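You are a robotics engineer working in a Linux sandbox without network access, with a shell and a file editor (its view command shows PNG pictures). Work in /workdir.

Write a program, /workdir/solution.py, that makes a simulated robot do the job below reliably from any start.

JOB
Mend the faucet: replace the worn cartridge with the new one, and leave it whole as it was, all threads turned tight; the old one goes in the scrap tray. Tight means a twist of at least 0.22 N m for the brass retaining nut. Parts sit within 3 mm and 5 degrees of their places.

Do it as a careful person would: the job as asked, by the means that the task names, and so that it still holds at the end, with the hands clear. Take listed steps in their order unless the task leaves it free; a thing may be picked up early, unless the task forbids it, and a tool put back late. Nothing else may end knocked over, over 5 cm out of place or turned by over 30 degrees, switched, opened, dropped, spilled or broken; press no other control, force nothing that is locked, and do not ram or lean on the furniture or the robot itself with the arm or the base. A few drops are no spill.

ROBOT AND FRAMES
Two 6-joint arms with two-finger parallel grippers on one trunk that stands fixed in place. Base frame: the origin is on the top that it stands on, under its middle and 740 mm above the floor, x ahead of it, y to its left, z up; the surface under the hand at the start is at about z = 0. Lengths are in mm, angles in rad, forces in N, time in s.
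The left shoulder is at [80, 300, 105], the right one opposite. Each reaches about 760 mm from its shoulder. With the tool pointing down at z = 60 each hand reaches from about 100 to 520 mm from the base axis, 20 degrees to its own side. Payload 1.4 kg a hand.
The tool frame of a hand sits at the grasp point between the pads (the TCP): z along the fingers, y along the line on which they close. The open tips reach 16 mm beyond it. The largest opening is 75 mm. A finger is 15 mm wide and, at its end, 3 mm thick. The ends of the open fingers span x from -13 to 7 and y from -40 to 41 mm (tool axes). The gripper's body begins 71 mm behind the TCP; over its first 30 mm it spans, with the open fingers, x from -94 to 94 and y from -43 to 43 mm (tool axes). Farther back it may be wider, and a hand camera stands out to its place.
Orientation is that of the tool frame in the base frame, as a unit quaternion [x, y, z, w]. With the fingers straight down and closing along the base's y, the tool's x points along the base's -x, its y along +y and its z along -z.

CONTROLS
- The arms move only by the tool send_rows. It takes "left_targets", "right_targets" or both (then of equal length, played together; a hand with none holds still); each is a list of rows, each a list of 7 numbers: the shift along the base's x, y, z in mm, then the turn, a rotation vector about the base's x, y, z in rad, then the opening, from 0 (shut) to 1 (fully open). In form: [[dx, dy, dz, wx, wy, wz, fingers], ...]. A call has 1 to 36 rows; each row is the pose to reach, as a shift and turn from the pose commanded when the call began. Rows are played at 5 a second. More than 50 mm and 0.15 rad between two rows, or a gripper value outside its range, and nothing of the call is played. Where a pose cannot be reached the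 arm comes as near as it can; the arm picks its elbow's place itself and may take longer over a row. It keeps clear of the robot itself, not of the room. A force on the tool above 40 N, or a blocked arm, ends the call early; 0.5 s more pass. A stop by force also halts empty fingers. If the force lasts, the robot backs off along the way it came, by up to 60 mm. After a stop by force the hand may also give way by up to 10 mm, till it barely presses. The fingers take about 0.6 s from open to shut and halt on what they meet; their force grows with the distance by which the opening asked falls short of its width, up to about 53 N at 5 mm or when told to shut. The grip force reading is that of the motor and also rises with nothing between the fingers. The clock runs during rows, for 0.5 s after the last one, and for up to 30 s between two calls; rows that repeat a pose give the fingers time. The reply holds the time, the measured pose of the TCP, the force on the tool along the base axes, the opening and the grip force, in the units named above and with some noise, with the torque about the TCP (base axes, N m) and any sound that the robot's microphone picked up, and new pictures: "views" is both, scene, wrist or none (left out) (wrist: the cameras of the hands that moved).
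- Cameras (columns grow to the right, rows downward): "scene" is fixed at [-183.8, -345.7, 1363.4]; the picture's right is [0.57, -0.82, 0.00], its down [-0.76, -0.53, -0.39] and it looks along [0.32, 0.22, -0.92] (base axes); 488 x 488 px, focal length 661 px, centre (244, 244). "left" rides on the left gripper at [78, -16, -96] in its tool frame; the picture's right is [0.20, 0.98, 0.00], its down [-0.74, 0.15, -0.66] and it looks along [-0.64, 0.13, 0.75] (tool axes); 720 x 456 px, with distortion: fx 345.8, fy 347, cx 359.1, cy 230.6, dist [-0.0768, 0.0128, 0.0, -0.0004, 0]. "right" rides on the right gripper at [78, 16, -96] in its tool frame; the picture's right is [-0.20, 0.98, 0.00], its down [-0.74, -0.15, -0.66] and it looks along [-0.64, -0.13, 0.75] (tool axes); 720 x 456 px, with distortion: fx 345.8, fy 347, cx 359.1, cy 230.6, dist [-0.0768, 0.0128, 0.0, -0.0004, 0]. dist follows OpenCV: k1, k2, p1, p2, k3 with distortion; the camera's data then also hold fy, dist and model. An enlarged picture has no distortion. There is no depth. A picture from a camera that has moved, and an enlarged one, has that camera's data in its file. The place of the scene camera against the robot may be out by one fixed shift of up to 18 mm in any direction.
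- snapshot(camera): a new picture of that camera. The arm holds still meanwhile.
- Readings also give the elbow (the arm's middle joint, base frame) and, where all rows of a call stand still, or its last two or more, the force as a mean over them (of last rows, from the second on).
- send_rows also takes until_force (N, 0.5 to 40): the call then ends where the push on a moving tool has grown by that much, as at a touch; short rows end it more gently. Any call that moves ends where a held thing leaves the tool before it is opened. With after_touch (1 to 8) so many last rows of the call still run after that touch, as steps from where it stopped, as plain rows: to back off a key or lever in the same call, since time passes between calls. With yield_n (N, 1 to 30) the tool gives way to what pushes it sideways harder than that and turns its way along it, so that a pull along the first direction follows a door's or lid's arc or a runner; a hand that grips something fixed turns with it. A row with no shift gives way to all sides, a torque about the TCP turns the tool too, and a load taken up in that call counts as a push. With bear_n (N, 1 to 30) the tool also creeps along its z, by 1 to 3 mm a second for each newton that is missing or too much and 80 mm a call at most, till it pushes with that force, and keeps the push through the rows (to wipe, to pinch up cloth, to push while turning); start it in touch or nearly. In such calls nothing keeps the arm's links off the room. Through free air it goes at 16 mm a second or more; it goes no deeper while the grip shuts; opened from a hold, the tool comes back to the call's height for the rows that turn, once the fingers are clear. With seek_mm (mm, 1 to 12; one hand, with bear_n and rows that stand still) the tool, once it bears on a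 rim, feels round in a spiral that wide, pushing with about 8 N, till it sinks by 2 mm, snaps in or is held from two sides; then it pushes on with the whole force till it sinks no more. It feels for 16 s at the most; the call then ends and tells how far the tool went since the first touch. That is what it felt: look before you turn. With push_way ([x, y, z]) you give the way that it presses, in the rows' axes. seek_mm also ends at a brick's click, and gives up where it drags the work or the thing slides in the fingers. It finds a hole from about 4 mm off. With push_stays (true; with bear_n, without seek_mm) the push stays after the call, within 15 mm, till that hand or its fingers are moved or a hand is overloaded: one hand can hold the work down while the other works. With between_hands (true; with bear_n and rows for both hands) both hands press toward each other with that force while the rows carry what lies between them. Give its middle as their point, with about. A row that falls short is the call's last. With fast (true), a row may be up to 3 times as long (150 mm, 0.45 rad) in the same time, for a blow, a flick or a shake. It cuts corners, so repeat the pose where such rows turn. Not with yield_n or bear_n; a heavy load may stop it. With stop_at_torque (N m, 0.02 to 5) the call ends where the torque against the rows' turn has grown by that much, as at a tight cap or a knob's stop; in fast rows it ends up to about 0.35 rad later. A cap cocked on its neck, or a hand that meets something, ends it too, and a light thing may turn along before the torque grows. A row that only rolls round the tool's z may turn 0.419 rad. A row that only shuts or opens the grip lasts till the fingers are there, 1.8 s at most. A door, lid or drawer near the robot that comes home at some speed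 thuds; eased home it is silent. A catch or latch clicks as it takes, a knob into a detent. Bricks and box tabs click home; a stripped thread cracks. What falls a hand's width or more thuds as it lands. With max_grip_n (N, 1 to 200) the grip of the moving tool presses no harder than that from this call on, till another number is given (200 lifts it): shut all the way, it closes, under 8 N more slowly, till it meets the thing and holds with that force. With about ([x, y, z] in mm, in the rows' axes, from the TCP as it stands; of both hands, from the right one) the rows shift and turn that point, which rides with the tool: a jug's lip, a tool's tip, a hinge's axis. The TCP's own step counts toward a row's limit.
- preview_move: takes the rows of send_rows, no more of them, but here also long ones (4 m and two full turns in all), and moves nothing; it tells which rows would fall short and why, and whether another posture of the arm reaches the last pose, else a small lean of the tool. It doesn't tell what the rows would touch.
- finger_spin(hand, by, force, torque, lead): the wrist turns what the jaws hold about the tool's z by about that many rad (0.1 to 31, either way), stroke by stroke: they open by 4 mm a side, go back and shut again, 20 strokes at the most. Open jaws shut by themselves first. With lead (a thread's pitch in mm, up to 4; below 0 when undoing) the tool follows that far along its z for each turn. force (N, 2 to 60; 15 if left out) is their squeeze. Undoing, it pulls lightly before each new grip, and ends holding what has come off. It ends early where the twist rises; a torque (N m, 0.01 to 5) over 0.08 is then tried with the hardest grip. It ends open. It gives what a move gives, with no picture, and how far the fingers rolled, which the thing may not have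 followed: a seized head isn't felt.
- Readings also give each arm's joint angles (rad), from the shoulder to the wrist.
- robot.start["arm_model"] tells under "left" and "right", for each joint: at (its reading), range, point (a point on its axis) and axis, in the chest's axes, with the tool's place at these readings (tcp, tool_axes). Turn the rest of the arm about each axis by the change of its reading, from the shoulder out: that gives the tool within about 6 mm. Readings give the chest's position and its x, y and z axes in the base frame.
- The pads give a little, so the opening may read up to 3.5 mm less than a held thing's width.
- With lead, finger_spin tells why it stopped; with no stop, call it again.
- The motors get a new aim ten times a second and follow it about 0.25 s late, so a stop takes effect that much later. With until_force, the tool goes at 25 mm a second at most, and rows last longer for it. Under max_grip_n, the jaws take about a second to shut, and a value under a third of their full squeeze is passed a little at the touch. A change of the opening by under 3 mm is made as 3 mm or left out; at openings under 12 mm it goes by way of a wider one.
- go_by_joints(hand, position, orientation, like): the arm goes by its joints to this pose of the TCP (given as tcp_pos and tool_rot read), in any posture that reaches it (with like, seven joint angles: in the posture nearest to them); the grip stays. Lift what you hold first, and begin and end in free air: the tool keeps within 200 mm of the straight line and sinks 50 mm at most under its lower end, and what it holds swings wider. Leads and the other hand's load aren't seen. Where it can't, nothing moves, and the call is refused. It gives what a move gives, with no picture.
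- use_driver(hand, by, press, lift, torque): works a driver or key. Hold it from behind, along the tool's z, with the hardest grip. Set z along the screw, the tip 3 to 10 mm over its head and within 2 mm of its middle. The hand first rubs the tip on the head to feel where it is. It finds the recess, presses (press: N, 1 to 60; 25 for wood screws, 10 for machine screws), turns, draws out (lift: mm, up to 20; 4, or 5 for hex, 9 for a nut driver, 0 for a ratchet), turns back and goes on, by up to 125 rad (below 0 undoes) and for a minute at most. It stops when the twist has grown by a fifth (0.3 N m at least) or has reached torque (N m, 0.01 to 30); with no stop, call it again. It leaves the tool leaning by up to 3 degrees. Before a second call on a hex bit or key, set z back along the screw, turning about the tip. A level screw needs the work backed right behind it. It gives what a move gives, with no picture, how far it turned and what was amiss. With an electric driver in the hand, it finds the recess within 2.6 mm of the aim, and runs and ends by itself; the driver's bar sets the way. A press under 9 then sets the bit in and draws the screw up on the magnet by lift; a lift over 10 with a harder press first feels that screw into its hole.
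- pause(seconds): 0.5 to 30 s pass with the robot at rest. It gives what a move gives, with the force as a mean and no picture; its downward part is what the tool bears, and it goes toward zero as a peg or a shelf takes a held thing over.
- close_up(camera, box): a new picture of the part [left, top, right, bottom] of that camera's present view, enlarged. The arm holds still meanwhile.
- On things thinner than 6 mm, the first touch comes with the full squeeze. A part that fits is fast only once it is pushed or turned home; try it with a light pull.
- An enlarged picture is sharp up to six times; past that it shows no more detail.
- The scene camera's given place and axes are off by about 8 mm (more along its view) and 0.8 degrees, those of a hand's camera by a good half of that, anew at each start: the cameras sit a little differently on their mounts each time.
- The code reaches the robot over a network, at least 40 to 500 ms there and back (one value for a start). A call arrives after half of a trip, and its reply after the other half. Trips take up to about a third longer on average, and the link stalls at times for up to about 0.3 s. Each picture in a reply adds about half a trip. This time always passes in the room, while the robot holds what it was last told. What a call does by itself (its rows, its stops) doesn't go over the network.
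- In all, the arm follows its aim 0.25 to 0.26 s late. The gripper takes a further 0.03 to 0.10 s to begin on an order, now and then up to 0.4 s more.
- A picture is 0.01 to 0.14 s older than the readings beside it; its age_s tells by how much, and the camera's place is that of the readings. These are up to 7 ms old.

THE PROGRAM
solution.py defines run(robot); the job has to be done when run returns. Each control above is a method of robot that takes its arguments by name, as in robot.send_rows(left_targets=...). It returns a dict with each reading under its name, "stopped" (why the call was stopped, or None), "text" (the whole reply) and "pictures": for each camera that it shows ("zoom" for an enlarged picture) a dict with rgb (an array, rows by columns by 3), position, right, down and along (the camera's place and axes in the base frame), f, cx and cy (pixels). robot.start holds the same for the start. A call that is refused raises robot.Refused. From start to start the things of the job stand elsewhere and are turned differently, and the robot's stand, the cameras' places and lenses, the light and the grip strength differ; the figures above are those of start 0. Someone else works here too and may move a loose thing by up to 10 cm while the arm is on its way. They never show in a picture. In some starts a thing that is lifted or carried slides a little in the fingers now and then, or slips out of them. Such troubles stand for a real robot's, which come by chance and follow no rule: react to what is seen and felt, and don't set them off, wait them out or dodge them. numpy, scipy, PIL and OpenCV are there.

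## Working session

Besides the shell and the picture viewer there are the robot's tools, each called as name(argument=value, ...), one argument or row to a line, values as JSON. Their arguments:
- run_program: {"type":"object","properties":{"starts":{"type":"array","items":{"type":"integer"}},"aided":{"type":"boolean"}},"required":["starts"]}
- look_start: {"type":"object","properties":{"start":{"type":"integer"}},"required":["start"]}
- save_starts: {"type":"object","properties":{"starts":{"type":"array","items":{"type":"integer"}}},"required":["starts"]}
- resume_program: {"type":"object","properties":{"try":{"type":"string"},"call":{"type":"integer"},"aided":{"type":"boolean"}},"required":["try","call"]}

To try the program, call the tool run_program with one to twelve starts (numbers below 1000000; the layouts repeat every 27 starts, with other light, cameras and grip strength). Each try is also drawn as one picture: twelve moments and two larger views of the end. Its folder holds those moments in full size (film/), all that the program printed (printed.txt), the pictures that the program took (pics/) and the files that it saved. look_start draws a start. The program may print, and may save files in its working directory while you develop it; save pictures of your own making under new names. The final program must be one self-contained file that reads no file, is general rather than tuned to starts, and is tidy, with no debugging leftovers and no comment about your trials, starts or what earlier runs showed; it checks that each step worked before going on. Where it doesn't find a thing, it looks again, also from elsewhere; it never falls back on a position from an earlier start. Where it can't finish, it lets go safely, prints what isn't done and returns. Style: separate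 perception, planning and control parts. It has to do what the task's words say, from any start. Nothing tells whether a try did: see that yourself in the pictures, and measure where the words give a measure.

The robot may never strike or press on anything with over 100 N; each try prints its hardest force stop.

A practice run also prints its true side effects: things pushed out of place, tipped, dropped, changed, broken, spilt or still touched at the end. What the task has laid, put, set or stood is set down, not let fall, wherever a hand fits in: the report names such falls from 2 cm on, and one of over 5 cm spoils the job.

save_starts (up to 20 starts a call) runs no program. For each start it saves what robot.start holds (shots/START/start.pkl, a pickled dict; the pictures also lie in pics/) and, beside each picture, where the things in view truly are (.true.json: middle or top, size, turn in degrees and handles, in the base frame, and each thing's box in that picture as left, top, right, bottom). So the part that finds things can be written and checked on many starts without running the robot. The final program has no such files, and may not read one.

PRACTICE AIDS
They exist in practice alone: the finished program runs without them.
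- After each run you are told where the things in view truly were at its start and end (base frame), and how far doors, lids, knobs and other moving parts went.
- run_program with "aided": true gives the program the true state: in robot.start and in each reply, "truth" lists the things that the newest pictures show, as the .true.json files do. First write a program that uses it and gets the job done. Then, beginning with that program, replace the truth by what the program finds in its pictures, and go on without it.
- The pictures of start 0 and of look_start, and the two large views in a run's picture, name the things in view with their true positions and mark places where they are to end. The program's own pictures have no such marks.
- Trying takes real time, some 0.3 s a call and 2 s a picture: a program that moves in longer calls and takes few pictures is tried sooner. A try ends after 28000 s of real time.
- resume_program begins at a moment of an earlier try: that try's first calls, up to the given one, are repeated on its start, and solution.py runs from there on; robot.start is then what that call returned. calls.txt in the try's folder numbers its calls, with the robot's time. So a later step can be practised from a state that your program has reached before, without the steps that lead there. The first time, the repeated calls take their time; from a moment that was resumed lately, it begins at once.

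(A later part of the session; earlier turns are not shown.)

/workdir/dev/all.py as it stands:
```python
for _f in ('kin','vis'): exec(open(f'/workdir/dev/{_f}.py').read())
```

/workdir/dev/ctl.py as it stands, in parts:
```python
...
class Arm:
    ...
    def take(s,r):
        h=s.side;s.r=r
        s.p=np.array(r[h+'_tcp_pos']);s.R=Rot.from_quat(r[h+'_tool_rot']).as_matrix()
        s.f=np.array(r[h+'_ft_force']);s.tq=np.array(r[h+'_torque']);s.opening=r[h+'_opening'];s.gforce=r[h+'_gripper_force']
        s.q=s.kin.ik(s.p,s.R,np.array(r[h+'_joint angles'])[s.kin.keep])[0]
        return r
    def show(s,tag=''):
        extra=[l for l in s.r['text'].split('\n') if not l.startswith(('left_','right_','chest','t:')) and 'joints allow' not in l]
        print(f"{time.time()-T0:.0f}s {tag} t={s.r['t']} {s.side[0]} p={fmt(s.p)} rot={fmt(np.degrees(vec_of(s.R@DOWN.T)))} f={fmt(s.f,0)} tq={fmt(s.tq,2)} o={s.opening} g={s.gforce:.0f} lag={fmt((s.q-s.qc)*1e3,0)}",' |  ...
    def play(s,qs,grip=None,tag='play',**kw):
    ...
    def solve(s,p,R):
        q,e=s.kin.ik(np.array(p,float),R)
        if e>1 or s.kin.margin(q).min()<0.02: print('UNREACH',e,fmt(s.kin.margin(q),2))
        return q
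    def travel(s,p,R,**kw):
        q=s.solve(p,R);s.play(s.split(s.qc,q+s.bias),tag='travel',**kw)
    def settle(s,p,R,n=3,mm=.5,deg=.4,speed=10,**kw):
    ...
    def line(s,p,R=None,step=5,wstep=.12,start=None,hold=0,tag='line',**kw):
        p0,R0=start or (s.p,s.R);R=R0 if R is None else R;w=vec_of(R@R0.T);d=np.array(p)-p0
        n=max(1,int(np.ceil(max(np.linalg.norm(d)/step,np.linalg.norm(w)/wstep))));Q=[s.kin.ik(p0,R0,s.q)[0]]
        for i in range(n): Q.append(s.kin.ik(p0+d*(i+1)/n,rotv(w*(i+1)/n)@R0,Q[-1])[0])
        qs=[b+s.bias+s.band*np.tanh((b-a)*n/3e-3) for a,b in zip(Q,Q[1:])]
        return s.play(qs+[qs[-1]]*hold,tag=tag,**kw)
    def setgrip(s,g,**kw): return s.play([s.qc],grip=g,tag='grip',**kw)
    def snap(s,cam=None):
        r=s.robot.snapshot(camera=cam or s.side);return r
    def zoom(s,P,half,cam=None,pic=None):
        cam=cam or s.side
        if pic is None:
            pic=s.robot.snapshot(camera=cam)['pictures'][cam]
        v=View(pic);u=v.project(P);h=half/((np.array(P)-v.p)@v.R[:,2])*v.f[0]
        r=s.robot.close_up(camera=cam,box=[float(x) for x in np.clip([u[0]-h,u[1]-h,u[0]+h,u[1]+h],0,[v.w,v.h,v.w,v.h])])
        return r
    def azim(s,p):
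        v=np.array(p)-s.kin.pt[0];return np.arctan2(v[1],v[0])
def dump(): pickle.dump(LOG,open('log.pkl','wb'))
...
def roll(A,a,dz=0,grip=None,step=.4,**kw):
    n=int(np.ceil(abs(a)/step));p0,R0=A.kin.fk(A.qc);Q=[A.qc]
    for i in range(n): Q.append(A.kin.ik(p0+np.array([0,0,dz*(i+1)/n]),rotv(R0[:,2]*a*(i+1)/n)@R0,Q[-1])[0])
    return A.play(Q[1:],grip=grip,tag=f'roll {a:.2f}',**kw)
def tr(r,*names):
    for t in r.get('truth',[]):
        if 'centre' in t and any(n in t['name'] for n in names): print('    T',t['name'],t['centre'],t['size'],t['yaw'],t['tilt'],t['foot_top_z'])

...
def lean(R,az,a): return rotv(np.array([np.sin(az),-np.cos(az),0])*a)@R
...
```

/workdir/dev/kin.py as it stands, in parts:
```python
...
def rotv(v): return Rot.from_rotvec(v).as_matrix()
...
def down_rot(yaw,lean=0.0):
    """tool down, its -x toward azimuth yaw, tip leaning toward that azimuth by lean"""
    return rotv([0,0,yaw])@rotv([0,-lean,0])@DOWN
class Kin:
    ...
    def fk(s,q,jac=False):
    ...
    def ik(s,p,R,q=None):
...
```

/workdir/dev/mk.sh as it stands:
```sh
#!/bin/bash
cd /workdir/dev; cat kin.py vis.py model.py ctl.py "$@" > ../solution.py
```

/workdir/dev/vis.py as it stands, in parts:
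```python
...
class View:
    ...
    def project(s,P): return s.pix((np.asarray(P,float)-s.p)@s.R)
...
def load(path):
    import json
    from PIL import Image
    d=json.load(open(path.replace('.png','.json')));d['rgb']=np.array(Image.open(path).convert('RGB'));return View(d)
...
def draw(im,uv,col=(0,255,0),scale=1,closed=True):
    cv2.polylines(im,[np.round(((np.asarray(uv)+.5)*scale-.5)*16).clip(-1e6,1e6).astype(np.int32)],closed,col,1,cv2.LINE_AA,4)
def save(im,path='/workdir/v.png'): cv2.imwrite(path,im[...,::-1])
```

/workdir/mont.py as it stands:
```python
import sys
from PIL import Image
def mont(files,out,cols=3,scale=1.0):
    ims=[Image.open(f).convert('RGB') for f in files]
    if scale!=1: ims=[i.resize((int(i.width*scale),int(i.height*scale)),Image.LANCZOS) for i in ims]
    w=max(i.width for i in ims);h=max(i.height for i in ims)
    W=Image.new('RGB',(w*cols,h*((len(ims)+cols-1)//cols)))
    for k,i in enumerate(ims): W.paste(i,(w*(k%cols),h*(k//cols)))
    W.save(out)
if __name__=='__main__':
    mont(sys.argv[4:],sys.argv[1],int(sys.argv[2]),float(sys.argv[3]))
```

resume_program(
  try="runs/016_start4",
  call=158,
  aided=true,
)

```text
start 4: the program ran to its end; ended at 252 s after 27 calls; force stops 0; side effects: none; picture: runs/017_start4/film.png
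truly, at the start (base frame, mm): old kitchen faucet middle [219.0, -30.0, 64.0], turned -73.0 degrees; new cartridge middle [367.0, -324.0, 18.0], turned 73.0 degrees; chrome dome middle [202.0, -111.0, 129.0], turned -73.0 degrees; faucet lever middle [170.0, -121.0, 155.0], turned -73.0 degrees; faucet scrap top [288.0, 294.0, 4.0], turned -98.0 degrees; scrap tray middle [288.0, 294.0, 15.0], turned -98.0 degrees; spare part board middle [267.0, -270.0, 8.0], turned -101.0 degrees; leaflet middle [550.0, -20.0, 133.0], turned -91.0 degrees; work light cord middle [819.0, -436.0, 52.0]
truly, at the end (base frame, mm): old kitchen faucet middle [219.0, -30.0, 64.0], turned -73.0 degrees; new cartridge middle [367.0, -324.0, 18.0], turned 73.0 degrees; brass retaining nut middle [202.0, -111.0, 128.0], turned -36.0 degrees; faucet lever middle [261.0, -400.0, 9.0], turned -115.0 degrees; worn cartridge middle [202.0, -111.0, 117.0], turned -75.0 degrees; faucet scrap top [288.0, 294.0, 4.0], turned -98.0 degrees; scrap tray middle [288.0, 294.0, 15.0], turned -98.0 degrees; spare part board middle [267.0, -270.0, 8.0], turned -101.0 degrees; leaflet middle [550.0, -20.0, 133.0], turned -91.0 degrees
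t=228.8 r p=[268.9 -522.9 29.3] rot=[-3.8 -8.4 -45.2] f=[-1 -0 1] tq=[0.00 0.04 -0.01] o=52.2 g=0 lag=[-7 -12 -2 1 11 6] 
     settle e0 [2 7 -5 4 -5 -3] res [1 5 -4 4 -5 4] [-1.0 -0.7 0.3] [-0.4 0.1 0.2]
130s settled t=229.9 r p=[269.0 -522.7 28.8] rot=[-3.8 -8.2 -44.7] f=[-2 1 -0] tq=[0.00 0.01 -0.04] o=52.2 g=0 lag=[-5 -10 12 -11 12 3] 
135s grip t=231.7 r p=[269.5 -522.4 28.7] rot=[-3.8 -8.2 -44.7] f=[-1 1 1] tq=[-0.01 0.01 -0.02] o=31.2 g=60 lag=[-3 -10 12 -11 12 4] 
141s line t=233.3 r p=[270.6 -522.3 82.9] rot=[-3.5 -7.6 -44.7] f=[-0 -1 -3] tq=[-0.06 -0.07 0.03] o=31.2 g=60 lag=[3 20 16 -20 3 1] 
    T brass retaining nut [268.0, -524.0, 65.0] [38.0, 38.0, 22.0] -134.0 1 [53.0, 76.0]
153s travel t=235.9 r p=[270.0 -522.6 197.4] rot=[-6.7 -15.1 -46.3] f=[2 -2 -1] tq=[-0.03 -0.01 -0.02] o=31.2 g=60 lag=[7 11 17 -12 6 -1] 
165s travel t=239.4 r p=[204.5 -107.2 198.6] rot=[4.6 -7.7 53.0] f=[2 2 2] tq=[0.05 -0.03 0.05] o=31.2 g=60 lag=[-7 12 -5 -10 -10 -9] 
    T brass retaining nut [205.0, -104.0, 181.0] [38.0, 38.0, 22.0] -36.0 0 [170.0, 192.0]
     settle e0 [0 -34 58 -24 12 0] res [3 -10 -0 -2 3 -1] [0.4 0.1 -2.2] [-0.5 0.6 -0.2]
171s settled t=241.0 r p=[201.9 -114.1 189.8] rot=[3.8 -7.2 52.7] f=[2 3 1] tq=[-0.02 0.06 0.06] o=31.2 g=60 lag=[-4 14 -6 8 -8 -1] 
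    T brass retaining nut [202.0, -111.0, 172.0] [38.0, 38.0, 22.0] -36.0 1 [160.0, 184.0]
     settle e0 [2 -9 -1 -2 3 -2] res [0 -3 -2 2 3 1] [-0.1 0.5 -1.2] [-0.1 0.2 0.1]
178s settled t=242.7 r p=[201.8 -113.6 190.8] rot=[4.0 -7.7 53.0] f=[0 -0 -3] tq=[-0.02 0.09 -0.03] o=31.2 g=60 lag=[-5 14 13 5 -10 3] 
    T brass retaining nut [202.0, -111.0, 173.0] [38.0, 38.0, 22.0] -36.0 1 [162.0, 185.0]
193s line t=246.2 r p=[201.4 -113.0 159.4] rot=[4.0 -7.8 52.9] f=[0 0 0] tq=[-0.06 0.06 0.04] o=31.2 g=60 lag=[3 12 -2 2 1 2] 
    T brass retaining nut [203.0, -111.0, 142.0] [38.0, 38.0, 22.0] -36.0 1 [130.0, 153.0]
207s line t=249.4 r p=[201.1 -113.4 145.5] rot=[4.5 -8.3 52.8] f=[0 0 0] tq=[-0.04 0.14 0.01] o=31.4 g=60 lag=[0 0 0 0 0 0] stopped in row 6 (right hand): the force on the tool changed by as much as was asked; the commanded pose now lies on the row's line, as far along as the tool got
    T brass retaining nut [202.0, -111.0, 128.0] [38.0, 38.0, 22.0] -36.0 0 [117.0, 139.0]
214s grip t=251.2 r p=[200.9 -113.3 145.6] rot=[4.4 -8.3 52.8] f=[1 -0 0] tq=[0.01 0.04 0.02] o=46.3 g=0 lag=[2 1 -1 1 2 2] 
    T brass retaining nut [202.0, -111.0, 128.0] [38.0, 38.0, 22.0] -36.0 0 [117.0, 139.0]
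```

```bash
cd /workdir; tail -1 runs/017_start4/calls.txt; cat > dev/e13.py <<'EOF'
def get(r,name):
    for t in r.get('truth',[]):
        if name in t['name'] and 'centre' in t: return t
def run(robot):
    A=Arm(robot,'right')
    A.qc=A.q-np.array([2,1,-1,1,2,2])*1e-3;A.band*=.7
    b=np.array([202,-111.,0]);az=A.azim(b)
    c=np.array([202,-112.5,0]);z=145.5
    A.line(c+[0,0,z],down_rot(az))
    A.qc=A.solve(c+[0,0,z],down_rot(az)) if 0 else A.qc
    A.play([A.solve(c+[0,0,z],down_rot(az))])
    roll(A,-np.pi/3)
    for i in range(10):
        A.setgrip(0)
        a=np.pi*(5/6 if i==0 else 1)
        r=roll(A,a,dz=-4,stop_at_torque=.3,step=.3)
        r2=A.snap();tr(r2,'nut')
        if r['stopped']: break
        A.setgrip(.62)
        z-=.75
        A.play([A.kin.ik(c+[0,0,z],A.kin.fk(A.qc)[1],A.qc)[0]],tag='')
        roll(A,-np.pi)
    A.take(robot.pause(seconds=1));A.show('pause')
    dump()
EOF
bash dev/mk.sh e13.py
```

```text
185 252.1 s close_up
```

resume_program(
  try="runs/017_start4",
  call=185,
  aided=true,
)

```text
start 4: the program ran to its end; ended at 341 s after 55 calls; force stops 0; side effects: faucet nut is still touched; picture: runs/018_start4/film.png
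truly, at the start (base frame, mm): old kitchen faucet middle [219.0, -30.0, 64.0], turned -73.0 degrees; new cartridge middle [367.0, -324.0, 18.0], turned 73.0 degrees; chrome dome middle [202.0, -111.0, 129.0], turned -73.0 degrees; faucet lever middle [170.0, -121.0, 155.0], turned -73.0 degrees; faucet scrap top [288.0, 294.0, 4.0], turned -98.0 degrees; scrap tray middle [288.0, 294.0, 15.0], turned -98.0 degrees; spare part board middle [267.0, -270.0, 8.0], turned -101.0 degrees; leaflet middle [550.0, -20.0, 133.0], turned -91.0 degrees; work light cord middle [819.0, -436.0, 52.0]
truly, at the end (base frame, mm): old kitchen faucet middle [219.0, -30.0, 64.0], turned -73.0 degrees; new cartridge middle [367.0, -324.0, 18.0], turned 73.0 degrees; brass retaining nut middle [202.0, -111.0, 122.0], turned -46.0 degrees; faucet lever middle [261.0, -400.0, 9.0], turned -115.0 degrees; worn cartridge middle [202.0, -111.0, 117.0], turned -75.0 degrees; faucet scrap top [288.0, 294.0, 4.0], turned -98.0 degrees; scrap tray middle [288.0, 294.0, 15.0], turned -98.0 degrees; spare part board middle [267.0, -270.0, 8.0], turned -101.0 degrees; leaflet middle [550.0, -20.0, 133.0], turned -91.0 degrees
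g=0 lag=[-11 4 -0 -10 -1 3] 
330s grip t=307.1 r p=[202.1 -114.8 140.6] rot=[0.5 0.9 142.5] f=[1 -0 -0] tq=[-0.05 0.08 0.00] o=31.4 g=60 lag=[-8 5 -0 8 -4 1] 
348s roll 3.14 t=310.1 r p=[202.1 -111.4 140.3] rot=[-0.3 0.1 -36.3] f=[-1 2 3] tq=[-0.33 -0.01 0.08] o=31.2 g=60 lag=[4 11 -20 15 1 -7] 
    T brass retaining nut [202.0, -111.0, 124.0] [38.0, 38.0, 22.0] -5.0 0 [113.0, 135.0]
356s grip t=312.0 r p=[202.2 -111.4 140.3] rot=[-0.5 0.0 -36.4] f=[1 1 1] tq=[-0.01 0.03 0.04] o=46.2 g=0 lag=[6 12 -21 16 4 -4] 
365s roll -3.14 t=315.5 r p=[205.2 -111.5 140.7] rot=[-0.2 -0.5 142.4] f=[1 1 1] tq=[0.07 -0.02 -0.02] o=46.2 g=0 lag=[-10 5 -3 -8 1 2] 
371s grip t=316.8 r p=[202.3 -114.8 139.8] rot=[0.2 0.8 142.4] f=[-0 0 -0] tq=[-0.06 -0.04 0.01] o=31.4 g=60 lag=[-6 4 2 5 -1 5] 
389s roll 3.14 t=319.9 r p=[202.4 -111.6 139.9] rot=[-0.6 0.1 -36.1] f=[0 4 6] tq=[-0.49 0.13 0.08] o=31.2 g=60 lag=[4 15 -25 20 3 -10] 
    T brass retaining nut [202.0, -111.0, 123.0] [38.0, 38.0, 22.0] 176.0 0 [112.0, 134.0]
398s grip t=321.7 r p=[202.6 -111.5 139.9] rot=[-0.7 0.0 -36.2] f=[1 1 2] tq=[-0.03 0.01 0.02] o=46.2 g=0 lag=[6 16 -26 21 6 -6] 
407s roll -3.14 t=325.2 r p=[205.3 -110.9 139.2] rot=[-0.2 -0.3 142.2] f=[2 3 1] tq=[0.05 0.01 -0.04] o=46.2 g=0 lag=[-9 10 -4 -10 1 7] 
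412s grip t=326.5 r p=[201.9 -115.0 138.9] rot=[0.3 1.1 142.5] f=[0 1 0] tq=[-0.09 0.11 -0.04] o=31.4 g=60 lag=[-6 6 1 8 -2 3] 
429s roll 3.14 t=329.6 r p=[202.2 -111.3 138.9] rot=[-0.2 0.2 -36.4] f=[-1 3 2] tq=[-0.44 0.17 0.10] o=31.2 g=60 lag=[2 11 -19 14 -2 -7] 
    T brass retaining nut [202.0, -111.0, 122.0] [38.0, 38.0, 22.0] -5.0 0 [111.0, 133.0]
439s grip t=331.6 r p=[200.3 -112.4 136.0] rot=[-0.7 0.3 -36.5] f=[-0 -0 0] tq=[-0.02 0.01 0.06] o=46.2 g=0 lag=[6 9 -6 11 1 -2] 
448s roll -3.14 t=335.2 r p=[205.5 -110.1 139.4] rot=[0.5 -0.6 142.1] f=[0 1 -0] tq=[0.02 -0.05 -0.02] o=46.2 g=0 lag=[-14 11 -10 -7 -7 4] 
453s grip t=336.5 r p=[202.3 -114.8 138.4] rot=[0.8 0.8 142.3] f=[1 -0 -0] tq=[-0.12 0.21 -0.01] o=31.4 g=60 lag=[-12 5 -1 7 -8 2] 
460s roll 3.14 t=338.1 r p=[201.6 -114.0 138.7] rot=[0.7 0.5 104.3] f=[-0 2 2] tq=[0.18 -0.18 -0.35] o=31.4 g=60 lag=[0 0 0 0 0 0] stopped in row 4 (right hand): the torque grew by the amount asked; the commanded pose is now the measured one
    T brass retaining nut [202.0, -111.0, 122.0] [38.0, 38.0, 22.0] -46.0 0 [111.0, 133.0]
473s pause t=340.5 r p=[201.6 -113.9 138.7] rot=[0.7 0.5 104.3] f=[1 1 1] tq=[0.22 -0.10 -0.26] o=31.4 g=60 lag=[0 0 -0 -0 -0 0]
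```

```bash
cd /workdir; tail -1 runs/018_start4/calls.txt; cat > dev/e14.py <<'EOF'
def get(r,name):
    for t in r.get('truth',[]):
        if name in t['name'] and 'centre' in t: return t
def run(robot):
    A=Arm(robot,'right');A.band*=.7
    b=np.array([202,-111.,0]);az=A.azim(b)
    for tq in(.2,.2):
        roll(A,.2,stop_at_torque=tq,step=.02)
        A.take(robot.pause(seconds=.5));A.show('pause')
    r=A.snap();tr(r,'nut','old')
    A.setgrip(1)
    A.line(A.p+[0,0,35],step=15)
    A.travel(b+[0,0,200],down_rot(az,.2))
    P=np.array([195,-470,0.]);a2=A.azim(P)
    A.travel(P+[0,0,190],down_rot(a2,.2))
    R=down_rot(a2,.15)
    A.travel(P+[0,0,60],R)
    A.line(P+[2,1,21],R,step=8)
    A.setgrip(0)
    A.line(A.p+[0,0,60],step=15)
    r=A.snap();tr(r,'dome')
    R=down_rot(az,.15)
    A.travel(P+[0,0,205],down_rot(a2,.3))
    A.travel(b+[0,0,195],R)
    for i in range(2):
        r=A.snap();tr(r,'dome');t=get(r,'dome')
        A.settle(A.p*[1,1,0]+[0,0,185]+(b-np.array(t['centre']))*[1,1,0],R,n=1)
    r=A.snap();tr(r,'dome');A.zoom(b+[0,0,150],55,pic=r['pictures']['right'])
    A.line(A.p*[1,1,0]+[0,0,130],step=5,until_force=6)
    r=A.snap();tr(r,'dome')
    for i in range(3):
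        A.line(A.p-[0,0,8*(i+1)],step=4,until_force=25)
        r=A.snap();tr(r,'dome')
        if get(r,'dome')['centre'][2]<129.5:break
    A.setgrip(1)
    r=A.snap();tr(r,'dome')
    A.line(A.p+[0,0,55],step=15)
    P=np.array([290,-413,0.]);a2=np.radians(-25)
    A.travel(P+[0,0,190],down_rot(a2,.3))
    R=down_rot(a2,.3)
    A.travel(P+[0,0,60],R)
    r=A.snap();tr(r,'lever');A.zoom(P+[0,0,15],50,pic=r['pictures']['right'])
    A.line(P+[1,0,19],R,step=8)
    A.setgrip(0)
    A.line(A.p+[0,0,60],step=15)
    r=A.snap();tr(r,'lever')
    R=down_rot(np.radians(15),.125)
    A.travel(P+[0,0,205],down_rot(a2,.3))
    A.travel(b+[0,0,190],R)
    r=A.snap();tr(r,'lever');A.zoom(b+[0,0,160],55,pic=r['pictures']['right'])
    dump()
EOF
bash dev/mk.sh e14.py
```

```text
240 340.5 s pause
```

resume_program(
  try="runs/018_start4",
  call=240,
  aided=true,
)

```text
start 4: the program ran to its end; ended at 405 s after 45 calls; force stops 0; side effects: faucet lever is still touched; picture: runs/019_start4/film.png
truly, at the start (base frame, mm): old kitchen faucet middle [219.0, -30.0, 64.0], turned -73.0 degrees; new cartridge middle [367.0, -324.0, 18.0], turned 73.0 degrees; chrome dome middle [202.0, -111.0, 129.0], turned -73.0 degrees; faucet lever middle [170.0, -121.0, 155.0], turned -73.0 degrees; faucet scrap top [288.0, 294.0, 4.0], turned -98.0 degrees; scrap tray middle [288.0, 294.0, 15.0], turned -98.0 degrees; spare part board middle [267.0, -270.0, 8.0], turned -101.0 degrees; leaflet middle [550.0, -20.0, 133.0], turned -91.0 degrees; work light cord middle [819.0, -436.0, 52.0]
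truly, at the end (base frame, mm): old kitchen faucet middle [219.0, -30.0, 64.0], turned -73.0 degrees; new cartridge middle [367.0, -324.0, 18.0], turned 73.0 degrees; brass retaining nut middle [202.0, -111.0, 122.0], turned -46.0 degrees; chrome dome middle [202.0, -111.0, 129.0], turned -70.0 degrees; faucet lever middle [169.0, -117.0, 181.0], turned -75.0 degrees; worn cartridge middle [202.0, -111.0, 117.0], turned -75.0 degrees; faucet scrap top [288.0, 294.0, 4.0], turned -98.0 degrees; scrap tray middle [288.0, 294.0, 15.0], turned -98.0 degrees; spare part board middle [267.0, -270.0, 8.0], turned -101.0 degrees; leaflet middle [550.0, -20.0, 133.0], turned -91.0 degrees
q=[-0.01 0.01 0.00] o=48.1 g=60 lag=[0 0 0 0 0 0] stopped in row 11 (right hand): the force on the tool changed by as much as was asked; the commanded pose now lies on the row's line, as far along as the tool got
    T chrome dome [202.0, -111.0, 131.0] [50.0, 50.0, 28.0] -70.0 2 [116.0, 146.0]
451s line t=378.9 r p=[201.2 -113.9 139.7] rot=[4.8 -8.6 53.1] f=[1 1 8] tq=[-0.08 0.09 -0.05] o=48.1 g=60 lag=[0 -5 -23 24 -1 1] 
    T chrome dome [202.0, -111.0, 130.0] [50.0, 50.0, 28.0] -70.0 2 [115.0, 146.0]
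463s line t=381.1 r p=[201.3 -114.1 138.7] rot=[5.8 -10.6 52.9] f=[-0 1 12] tq=[-0.13 0.17 -0.01] o=48.1 g=60 lag=[-2 -30 -32 33 -2 1] 
    T chrome dome [202.0, -111.0, 130.0] [50.0, 50.0, 28.0] -70.0 3 [115.0, 145.0]
479s line t=384.0 r p=[200.9 -113.9 136.2] rot=[7.3 -13.3 52.9] f=[1 -2 19] tq=[0.15 0.48 0.05] o=48.2 g=60 lag=[0 -48 -47 47 -2 2] heard: snap
    T chrome dome [202.0, -111.0, 129.0] [50.0, 50.0, 28.0] -70.0 0 [115.0, 143.0]
487s grip t=385.8 r p=[200.0 -115.2 117.6] rot=[6.1 -10.9 52.8] f=[-0 0 1] tq=[-0.07 0.07 0.00] o=75.0 g=0 lag=[-0 -14 -2 13 -1 4] 
    T chrome dome [202.0, -111.0, 129.0] [50.0, 50.0, 28.0] -70.0 0 [115.0, 143.0]
493s line t=388.0 r p=[200.2 -115.6 172.9] rot=[6.5 -12.0 53.0] f=[-0 -2 -2] tq=[0.05 -0.04 -0.02] o=75.0 g=0 lag=[-1 -23 28 -23 -1 -3] 
500s travel t=391.1 r p=[287.4 -411.8 191.3] rot=[-4.5 -16.9 -24.9] f=[0 -0 1] tq=[-0.04 0.07 -0.01] o=75.0 g=0 lag=[8 -10 11 3 15 10] 
504s travel t=392.6 r p=[290.9 -413.4 62.8] rot=[-4.5 -17.5 -24.7] f=[1 -0 1] tq=[-0.01 0.08 0.02] o=75.0 g=0 lag=[7 -9 5 -2 12 5] 
    T faucet lever [261.0, -400.0, 9.0] [36.0, 103.0, 23.0] -115.0 10 [-12.0, 29.0]
513s line t=395.7 r p=[293.2 -414.9 21.9] rot=[-4.3 -18.0 -24.7] f=[1 -0 1] tq=[0.00 0.00 0.00] o=75.0 g=0 lag=[4 -16 -1 -3 11 4] 
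518s grip t=397.7 r p=[292.6 -414.7 20.0] rot=[-3.9 -17.5 -24.8] f=[0 2 2] tq=[-0.04 0.05 0.03] o=34.8 g=60 lag=[0 -7 -2 -1 7 3] 
524s line t=399.4 r p=[292.8 -414.5 78.0] rot=[-4.1 -17.5 -24.9] f=[2 -1 -3] tq=[-0.02 -0.08 -0.02] o=34.8 g=60 lag=[2 10 20 -16 2 6] 
    T faucet lever [261.0, -401.0, 65.0] [36.0, 103.0, 23.0] -116.0 13 [43.0, 87.0]
532s travel t=401.4 r p=[291.8 -414.6 203.6] rot=[-4.2 -17.4 -25.2] f=[-1 1 -4] tq=[-0.05 -0.07 -0.01] o=34.8 g=60 lag=[-0 0 15 -17 6 7] 
540s travel t=403.8 r p=[202.5 -110.2 190.1] rot=[1.5 -7.6 15.1] f=[-1 -2 -4] tq=[0.07 -0.04 0.05] o=34.8 g=60 lag=[-1 -5 12 -12 -3 -1] 
    T faucet lever [169.0, -117.0, 181.0] [36.0, 103.0, 23.0] -75.0 3 [166.0, 195.0]
```

```bash
cd /workdir; head -22 runs/019_start4/printed.txt | cut -c1-230; tail -1 runs/019_start4/calls.txt;  python3 mont.py m0.png 3 0.7 runs/017_start4/pics/$(ls runs/017_start4/pics | grep zoom.png | tail -3 | head -1) runs/017_start4/pics/$(ls runs/017_start4/pics | grep zoom.png | tail -2 | head -1) runs/016_start4/pics/$(ls runs/016_start4/pics | grep zoom.png | tail -2|head -1) $(ls runs/019_start4/pics/*zoom.png | tail -3)
```

```text
322s roll 0.20 t=342.6 r p=[201.2 -114.1 138.5] rot=[0.7 0.5 104.0] f=[-0 1 1] tq=[-0.37 0.48 -0.03] o=31.4 g=60 lag=[0 0 0 0 0 0] stopped in row 6 (right hand): the torque grew by the amount asked; the commanded pose is now the m
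329s pause t=343.9 r p=[201.2 -114.1 138.5] rot=[0.7 0.5 103.9] f=[1 1 1] tq=[-0.17 0.37 -0.06] o=31.4 g=59 lag=[-0 0 -0 -0 -0 1] 
338s roll 0.20 t=345.6 r p=[202.0 -114.7 138.4] rot=[0.7 0.5 103.8] f=[1 1 -0] tq=[-0.20 0.29 -0.06] o=31.4 g=60 lag=[0 0 0 0 0 0] stopped in row 3 (right hand): the torque grew by the amount asked; the commanded pose is now the m
345s pause t=346.9 r p=[201.9 -114.7 138.4] rot=[0.8 0.5 103.6] f=[0 0 1] tq=[-0.12 0.16 -0.01] o=31.4 g=60 lag=[-1 -0 -0 -0 -2 2] 
    T old kitchen faucet [219.0, -30.0, 64.0] [245.0, 180.0, 127.0] -73.0 0 [0.0, 127.0]
    T brass retaining nut [202.0, -111.0, 122.0] [38.0, 38.0, 22.0] -46.0 0 [111.0, 133.0]
355s grip t=348.9 r p=[201.6 -114.5 138.4] rot=[0.8 0.5 103.6] f=[1 -1 0] tq=[0.02 0.00 0.04] o=74.8 g=0 lag=[0 -0 -0 -0 -2 3] 
358s line t=350.4 r p=[201.2 -114.9 172.2] rot=[0.7 0.3 103.5] f=[-1 -1 -2] tq=[0.02 0.00 0.00] o=74.8 g=0 lag=[2 -11 18 -15 3 5] 
363s travel t=352.6 r p=[198.5 -112.2 194.2] rot=[5.1 -8.7 53.2] f=[-0 2 -0] tq=[-0.05 0.05 -0.01] o=74.8 g=0 lag=[1 10 15 6 -12 -3] 
370s travel t=356.6 r p=[194.4 -471.4 187.9] rot=[-5.1 -9.9 -51.6] f=[0 -1 -0] tq=[0.07 0.01 0.07] o=74.8 g=0 lag=[-2 12 -1 2 5 1] 
372s travel t=358.1 r p=[195.3 -473.7 62.7] rot=[-4.3 -8.5 -51.6] f=[0 -1 2] tq=[0.02 0.09 0.01] o=74.8 g=0 lag=[-8 -1 -10 0 1 -4] 
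376s line t=360.1 r p=[195.6 -469.6 22.2] rot=[-4.0 -8.3 -51.6] f=[-2 -0 2] tq=[0.03 0.05 0.01] o=74.8 g=0 lag=[-11 -15 -5 8 -0 -10] 
381s grip t=361.9 r p=[196.9 -468.8 21.1] rot=[-3.8 -8.2 -51.7] f=[-1 -0 3] tq=[-0.04 0.07 0.01] o=48.2 g=60 lag=[-6 -9 -5 6 -2 -4] 
388s line t=363.6 r p=[195.8 -468.6 78.3] rot=[-3.7 -7.6 -52.1] f=[-1 1 -2] tq=[0.00 -0.05 0.00] o=48.2 g=60 lag=[-2 14 13 -10 3 4] 
    T chrome dome [194.0, -470.0, 71.0] [50.0, 50.0, 28.0] -175.0 1 [57.0, 85.0]
397s travel t=365.6 r p=[196.7 -470.9 199.3] rot=[-7.4 -15.1 -51.6] f=[-0 0 -1] tq=[-0.09 0.02 -0.03] o=48.2 g=60 lag=[4 14 12 -10 3 11] 
410s travel t=369.3 r p=[200.1 -110.5 193.7] rot=[4.8 -8.2 52.9] f=[0 1 0] tq=[0.01 0.00 0.01] o=48.1 g=59 lag=[0 -13 17 -14 -10 2] 
    T chrome dome [201.0, -107.0, 184.0] [50.0, 50.0, 28.0] -70.0 2 [169.0, 199.0]
     settle e0 [-6 -10 45 -26 9 -8] res [1 -5 -6 1 1 -6] [-0.6 -0.3 -2.5] [-0.4 0.5 -0.4]
418s settled t=371.1 r p=[200.5 -114.8 182.5] rot=[3.8 -7.4 52.6] f=[1 2 1] tq=[-0.01 0.06 0.01] o=48.1 g=60 lag=[3 10 -1 6 -8 13] 
    T chrome dome [200.0, -111.0, 173.0] [50.0, 50.0, 28.0] -70.0 2 [158.0, 188.0]
     settle e0 [-4 -3 -8 0 1 -11] res [0 0 -5 -0 4 3] [-0.9 -0.5 -1.2] [-0.1 0.3 0.2]
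285 404.7 s close_up
```

View /workdir/m0.png

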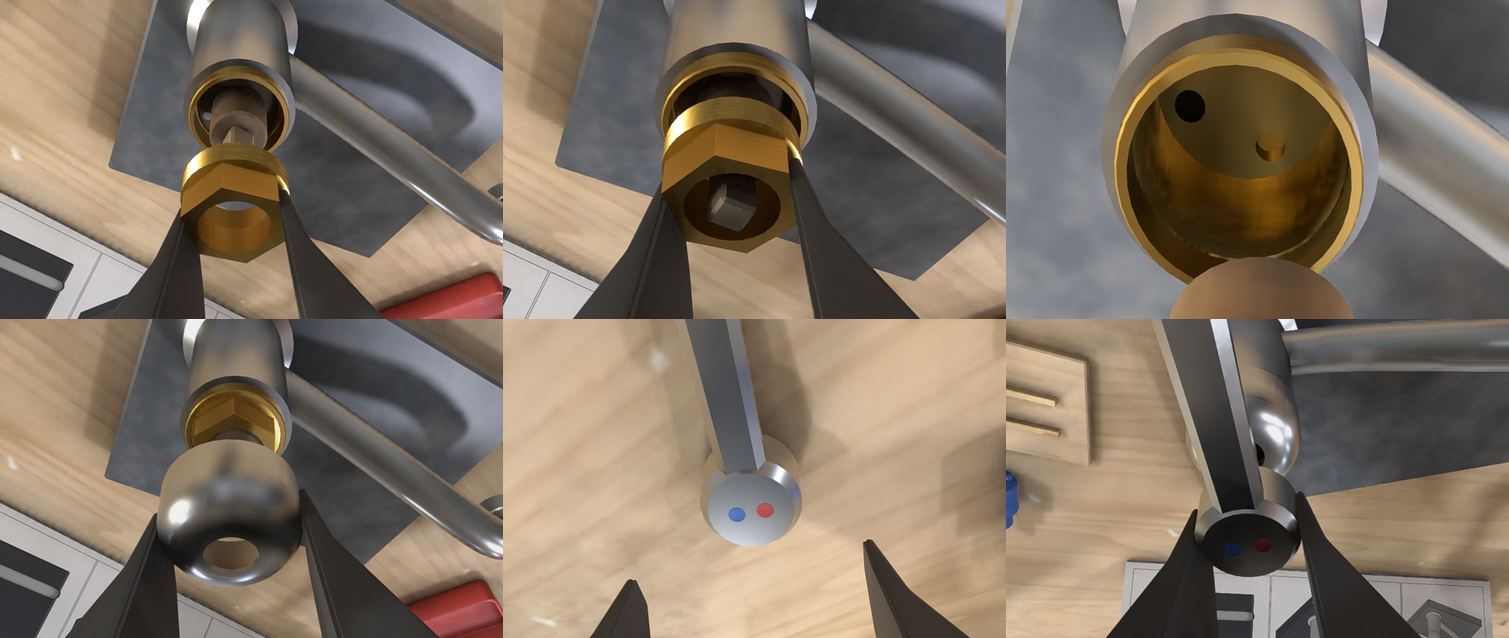

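```bash
cd /workdir; cat > dev/e15.py <<'EOF'
def run(robot):
    A=Arm(robot,'right');A.band*=.7
    for i in range(9):
        roll(A,.03,step=.03)
        if 'crack' in A.r['text']: break
    r=A.snap();tr(r,'nut','old')
    roll(A,-.27,step=.1)
    r=A.snap();tr(r,'nut','old')
EOF
cat > dev/e16.py <<'EOF'
def get(r,name):
    for t in r.get('truth',[]):
        if name in t['name'] and 'centre' in t: return t
def run(robot):
    A=Arm(robot,'right');A.qc=A.q-np.array([-1,-5,12,-12,-3,-1])*1e-3;A.band*=.7
    b=np.array([202,-111.,0])
    R=rotv([0,0,.02])@down_rot(np.radians(15),.08)
    A.settle(A.p*[1,1,0]+[0,0,178]+[0,-3,0],R,n=1)
    for i in range(2):
        r=A.snap();tr(r,'lever');t=get(r,'lever');a=np.radians(t['yaw']-90)
        hub=np.array(t['centre'])-33.5*np.array([np.cos(a),np.sin(a),0])
        A.settle(A.p*[1,1,0]+[0,0,176]+(b-hub)*[1,1,0],R,n=1)
    r=A.snap();tr(r,'lever');A.zoom(b+[0,0,160],45,pic=r['pictures']['right'])
    A.line(A.p*[1,1,0]+[0,0,155],step=4,until_force=5)
    r=A.snap();tr(r,'lever')
    for i in range(4):
        A.line(A.p-[0,0,8*(i+1)],step=4,until_force=35)
        r=A.snap();tr(r,'lever')
        if 'heard' in A.r['text']:break
    A.line(A.p+[0,0,1])
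    A.setgrip(1)
    A.line(A.p+[0,0,30],lean(R,A.azim(b),.15),step=15)
    r=A.snap();tr(r,'lever')
EOF
bash dev/mk.sh e15.py
```

```text
(no output)
```

resume_program(
  try="runs/018_start4",
  call=240,
  aided=true,
)

```text
start 4: the program ran to its end; ended at 353 s after 12 calls; force stops 0; side effects: faucet nut is still touched; picture: runs/020_start4/film.png
truly, at the start (base frame, mm): old kitchen faucet middle [219.0, -30.0, 64.0], turned -73.0 degrees; new cartridge middle [367.0, -324.0, 18.0], turned 73.0 degrees; chrome dome middle [202.0, -111.0, 129.0], turned -73.0 degrees; faucet lever middle [170.0, -121.0, 155.0], turned -73.0 degrees; faucet scrap top [288.0, 294.0, 4.0], turned -98.0 degrees; scrap tray middle [288.0, 294.0, 15.0], turned -98.0 degrees; spare part board middle [267.0, -270.0, 8.0], turned -101.0 degrees; leaflet middle [550.0, -20.0, 133.0], turned -91.0 degrees; work light cord middle [819.0, -436.0, 52.0]
truly, at the end (base frame, mm): old kitchen faucet middle [219.0, -30.0, 64.0], turned -73.0 degrees; new cartridge middle [367.0, -324.0, 18.0], turned 73.0 degrees; brass retaining nut middle [202.0, -111.0, 122.0], turned -46.0 degrees; faucet lever middle [261.0, -400.0, 9.0], turned -115.0 degrees; worn cartridge middle [202.0, -111.0, 117.0], turned -76.0 degrees; faucet scrap top [288.0, 294.0, 4.0], turned -98.0 degrees; scrap tray middle [288.0, 294.0, 15.0], turned -98.0 degrees; spare part board middle [267.0, -270.0, 8.0], turned -101.0 degrees; leaflet middle [550.0, -20.0, 133.0], turned -91.0 degrees
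19s roll 0.03 t=341.6 r p=[201.1 -114.2 138.6] rot=[0.5 0.5 104.3] f=[0 0 0] tq=[-0.10 0.04 -0.09] o=31.4 g=60 lag=[5 -5 5 0 2 -25] 
26s roll 0.03 t=342.6 r p=[201.4 -114.2 138.5] rot=[0.5 0.5 104.1] f=[1 -0 0] tq=[-0.06 0.13 0.00] o=31.4 g=60 lag=[7 -7 7 -0 2 -50] 
32s roll 0.03 t=343.7 r p=[201.8 -114.8 138.3] rot=[0.7 0.5 103.8] f=[1 0 0] tq=[-0.21 0.27 0.09] o=31.4 g=60 lag=[7 -11 12 -1 -0 -75] 
39s roll 0.03 t=344.8 r p=[201.3 -114.4 138.6] rot=[0.5 0.7 103.6] f=[0 -1 1] tq=[-0.12 0.29 0.41] o=31.4 g=60 lag=[14 -12 12 2 2 -95] 
46s roll 0.03 t=345.9 r p=[202.1 -114.7 138.4] rot=[0.4 0.5 102.9] f=[2 -2 -0] tq=[-0.11 0.19 0.57] o=31.4 g=60 lag=[14 -14 15 -0 4 -112] 
52s roll 0.03 t=346.9 r p=[202.1 -115.0 138.5] rot=[0.3 0.7 102.2] f=[1 -3 -0] tq=[-0.13 0.15 0.75] o=31.2 g=60 lag=[17 -15 16 2 5 -126] 
59s roll 0.03 t=348.0 r p=[202.3 -114.6 138.4] rot=[0.4 0.4 101.8] f=[0 -2 -0] tq=[-0.22 0.38 0.89] o=31.4 g=60 lag=[19 -19 19 -2 4 -147] 
65s roll 0.03 t=349.1 r p=[202.3 -114.7 138.3] rot=[0.3 0.7 101.1] f=[-1 -2 1] tq=[-0.23 0.21 1.02] o=31.4 g=60 lag=[23 -17 19 1 5 -162] 
72s roll 0.03 t=350.1 r p=[202.2 -114.7 138.4] rot=[0.1 0.7 100.5] f=[1 -1 0] tq=[-0.20 0.28 1.10] o=31.4 g=59 lag=[27 -18 20 1 7 -178] 
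    T old kitchen faucet [219.0, -30.0, 64.0] [245.0, 180.0, 127.0] -73.0 0 [0.0, 127.0]
    T brass retaining nut [202.0, -111.0, 122.0] [38.0, 38.0, 22.0] -46.0 0 [111.0, 133.0]
85s roll -0.27 t=352.1 r p=[201.2 -113.8 138.4] rot=[0.4 0.4 102.7] f=[2 3 3] tq=[-0.06 0.06 -0.60] o=31.2 g=60 lag=[-0 2 -1 -3 4 28] 
    T old kitchen faucet [219.0, -30.0, 64.0] [245.0, 180.0, 127.0] -73.0 0 [0.0, 127.0]
    T brass retaining nut [202.0, -111.0, 122.0] [38.0, 38.0, 22.0] -47.0 0 [111.0, 133.0]
```

```bash
cd /workdir; bash dev/mk.sh e16.py
```

```text
(no output)
```

resume_program(
  try="runs/019_start4",
  call=285,
  aided=true,
)

```text
start 4: the program ran to its end; ended at 424 s after 19 calls; force stops 0; side effects: none; picture: runs/021_start4/film.png
truly, at the start (base frame, mm): old kitchen faucet middle [219.0, -30.0, 64.0], turned -73.0 degrees; new cartridge middle [367.0, -324.0, 18.0], turned 73.0 degrees; chrome dome middle [202.0, -111.0, 129.0], turned -73.0 degrees; faucet lever middle [170.0, -121.0, 155.0], turned -73.0 degrees; faucet scrap top [288.0, 294.0, 4.0], turned -98.0 degrees; scrap tray middle [288.0, 294.0, 15.0], turned -98.0 degrees; spare part board middle [267.0, -270.0, 8.0], turned -101.0 degrees; leaflet middle [550.0, -20.0, 133.0], turned -91.0 degrees; work light cord middle [819.0, -436.0, 52.0]
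truly, at the end (base frame, mm): old kitchen faucet middle [219.0, -30.0, 64.0], turned -73.0 degrees; new cartridge middle [367.0, -324.0, 18.0], turned 73.0 degrees; chrome dome middle [202.0, -111.0, 129.0], turned -70.0 degrees; faucet lever middle [170.0, -120.0, 155.0], turned -75.0 degrees; faucet scrap top [288.0, 294.0, 4.0], turned -98.0 degrees; scrap tray middle [288.0, 294.0, 15.0], turned -98.0 degrees; spare part board middle [267.0, -270.0, 8.0], turned -101.0 degrees; leaflet middle [550.0, -20.0, 133.0], turned -91.0 degrees
     settle e0 [-22 29 33 -8 -26 -35] res [-2 -1 2 1 -7 -6] [1.1 0.3 0.2] [-0.1 -0.4 -0.3]
215s settled t=406.1 r p=[203.0 -113.2 178.2] rot=[0.5 -4.9 15.9] f=[-2 0 3] tq=[-0.02 -0.09 -0.03] o=34.8 g=60 lag=[6 -5 -10 6 14 13] 
    T faucet lever [167.0, -121.0, 169.0] [36.0, 103.0, 23.0] -75.0 2 [155.0, 183.0]
     settle e0 [-8 12 -1 -7 -8 -12] res [-4 3 7 -14 -1 -2] [-2.1 -1.1 2.3] [-0.2 0.2 0.1]
224s settled t=407.7 r p=[203.5 -113.0 178.3] rot=[0.5 -4.4 16.2] f=[-3 -2 -1] tq=[-0.04 -0.05 -0.02] o=34.8 g=60 lag=[9 -8 1 20 13 13] 
    T faucet lever [167.0, -121.0, 170.0] [36.0, 103.0, 23.0] -75.0 3 [155.0, 184.0]
     settle e0 [-5 4 5 -14 -1 -3] res [4 -6 1 2 1 4] [1.4 0.2 -1.1] [-0.1 0.2 -0.0]
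233s settled t=409.4 r p=[207.5 -111.5 174.9] rot=[0.6 -4.4 16.1] f=[-1 2 2] tq=[-0.05 -0.04 -0.03] o=34.8 g=60 lag=[4 -1 -12 14 3 9] 
    T faucet lever [171.0, -119.0, 166.0] [36.0, 103.0, 23.0] -75.0 3 [152.0, 181.0]
249s line t=412.1 r p=[206.1 -111.9 167.6] rot=[0.6 -4.1 16.1] f=[-1 -1 -1] tq=[-0.04 -0.02 0.01] o=34.8 g=60 lag=[0 0 0 0 0 0] stopped in row 4 (right hand): the force on the tool changed by as much as was asked; the commanded pose now lies on the row's line, as far along as the tool got
    T faucet lever [170.0, -120.0, 159.0] [36.0, 103.0, 23.0] -75.0 3 [145.0, 173.0]
260s line t=414.0 r p=[205.7 -112.0 166.2] rot=[1.6 -5.3 16.1] f=[1 1 7] tq=[-0.09 0.03 -0.03] o=34.8 g=60 lag=[1 -16 -20 17 3 2] 
    T faucet lever [170.0, -120.0, 156.0] [36.0, 103.0, 23.0] -75.0 0 [144.0, 168.0]
272s line t=416.1 r p=[205.7 -112.3 165.2] rot=[3.3 -7.2 16.0] f=[-1 -0 13] tq=[-0.14 0.03 -0.02] o=34.8 g=60 lag=[-1 -28 -42 34 3 2] 
    T faucet lever [170.0, -120.0, 154.0] [36.0, 103.0, 23.0] -75.0 3 [140.0, 168.0]
287s line t=419.0 r p=[205.3 -112.4 164.5] rot=[5.8 -9.9 16.0] f=[-3 1 21] tq=[-0.80 -0.07 -0.05] o=34.9 g=60 lag=[-0 -41 -63 51 1 -0] heard: snap
    T faucet lever [170.0, -120.0, 154.0] [36.0, 103.0, 23.0] -75.0 3 [140.0, 168.0]
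296s line t=420.6 r p=[204.8 -112.1 164.7] rot=[6.0 -10.1 16.1] f=[-0 1 -2] tq=[-0.60 0.02 0.00] o=35.0 g=60 lag=[3 -5 10 -11 4 2] 
300s grip t=421.9 r p=[204.8 -112.0 164.8] rot=[6.0 -10.1 16.1] f=[0 1 -0] tq=[-0.01 0.03 0.01] o=75.0 g=0 lag=[3 -5 9 -10 4 3] 
302s line t=423.2 r p=[206.5 -110.8 192.7] rot=[7.0 -11.2 15.9] f=[-2 -2 -2] tq=[0.02 -0.05 0.02] o=75.0 g=0 lag=[4 -7 15 -23 14 -2] 
    T faucet lever [170.0, -120.0, 155.0] [36.0, 103.0, 23.0] -75.0 0 [144.0, 167.0]
```

```bash
cd /workdir; cat > dev/t1.py <<'EOF'
exec(open('/workdir/dev/all.py').read())
import pickle,json
ims=[]
for s,h in((6,'right'),(6,'left'),(9,'right'),(21,'right')):
    st=pickle.load(open(f'shots/{s}/start.pkl','rb'));v=View(st['pictures']['scene'])
    p=np.array(st[h+'_tcp_pos']);R=Rot.from_quat(st[h+'_tool_rot']).as_matrix()
    k=5;im=cv2.resize(v.rgb,None,fx=k,fy=k,interpolation=cv2.INTER_CUBIC)
    for z in(-71,-101):
        B=np.array([[94,43,z],[94,-43,z],[-94,-43,z],[-94,43,z]])
        draw(im,v.project(p+B@R.T),scale=k)
    draw(im,v.project(p+np.array([[0,-37,16],[0,37,16]])@R.T),(255,0,0),scale=k)
    u=(v.project(p-R[:,2]*70)*k).astype(int)+400
    im=cv2.copyMakeBorder(im,400,400,400,400,0)
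    ims.append(im[u[1]-350:u[1]+350,u[0]-350:u[0]+350])
save(cv2.resize(np.hstack(ims),None,fx=.6,fy=.6))
for s in range(27):
    T={t['name']:t for t in json.load(open(f'shots/{s}/pics/000_scene.true.json'))} if isinstance(json.load(open(f'shots/{s}/pics/000_scene.true.json')),list) else None
    if T is None: print(json.load(open(f'shots/{s}/pics/000_scene.true.json')).keys());break
    for c in('left','right'):
        for t in json.load(open(f'shots/{s}/pics/000_{c}.true.json')): T.setdefault(t['name'],t)
    f=T['old kitchen faucet'];a=np.radians(f['yaw']);b=np.array(f['centre'])+rotv([0,0,a])@[72.5,-40,0]
    g=lambda n:(T[n]['centre'][:2],T[n]['yaw'],T[n]['tilt']) if n in T else None
    print(s,b[:2].round(),f['yaw'],'dR %.0f dL %.0f'%(np.hypot(b[0]-60,b[1]+300),np.hypot(b[0]-60,b[1]-300)),'new',g('new cartridge'),'leaf',g('leaflet'))
print(T['leaflet'])
EOF
python3 dev/t1.py | sed 's/\.0//g'
```

```text
dict_keys(['time_s', 'things'])Traceback (most recent call last):
  File "/workdir/dev/t1.py", line 24, in <module>
    print(T['leaflet'])
          ~^^^^^^^^^^^
TypeError: 'NoneType' object is not subscriptable
```

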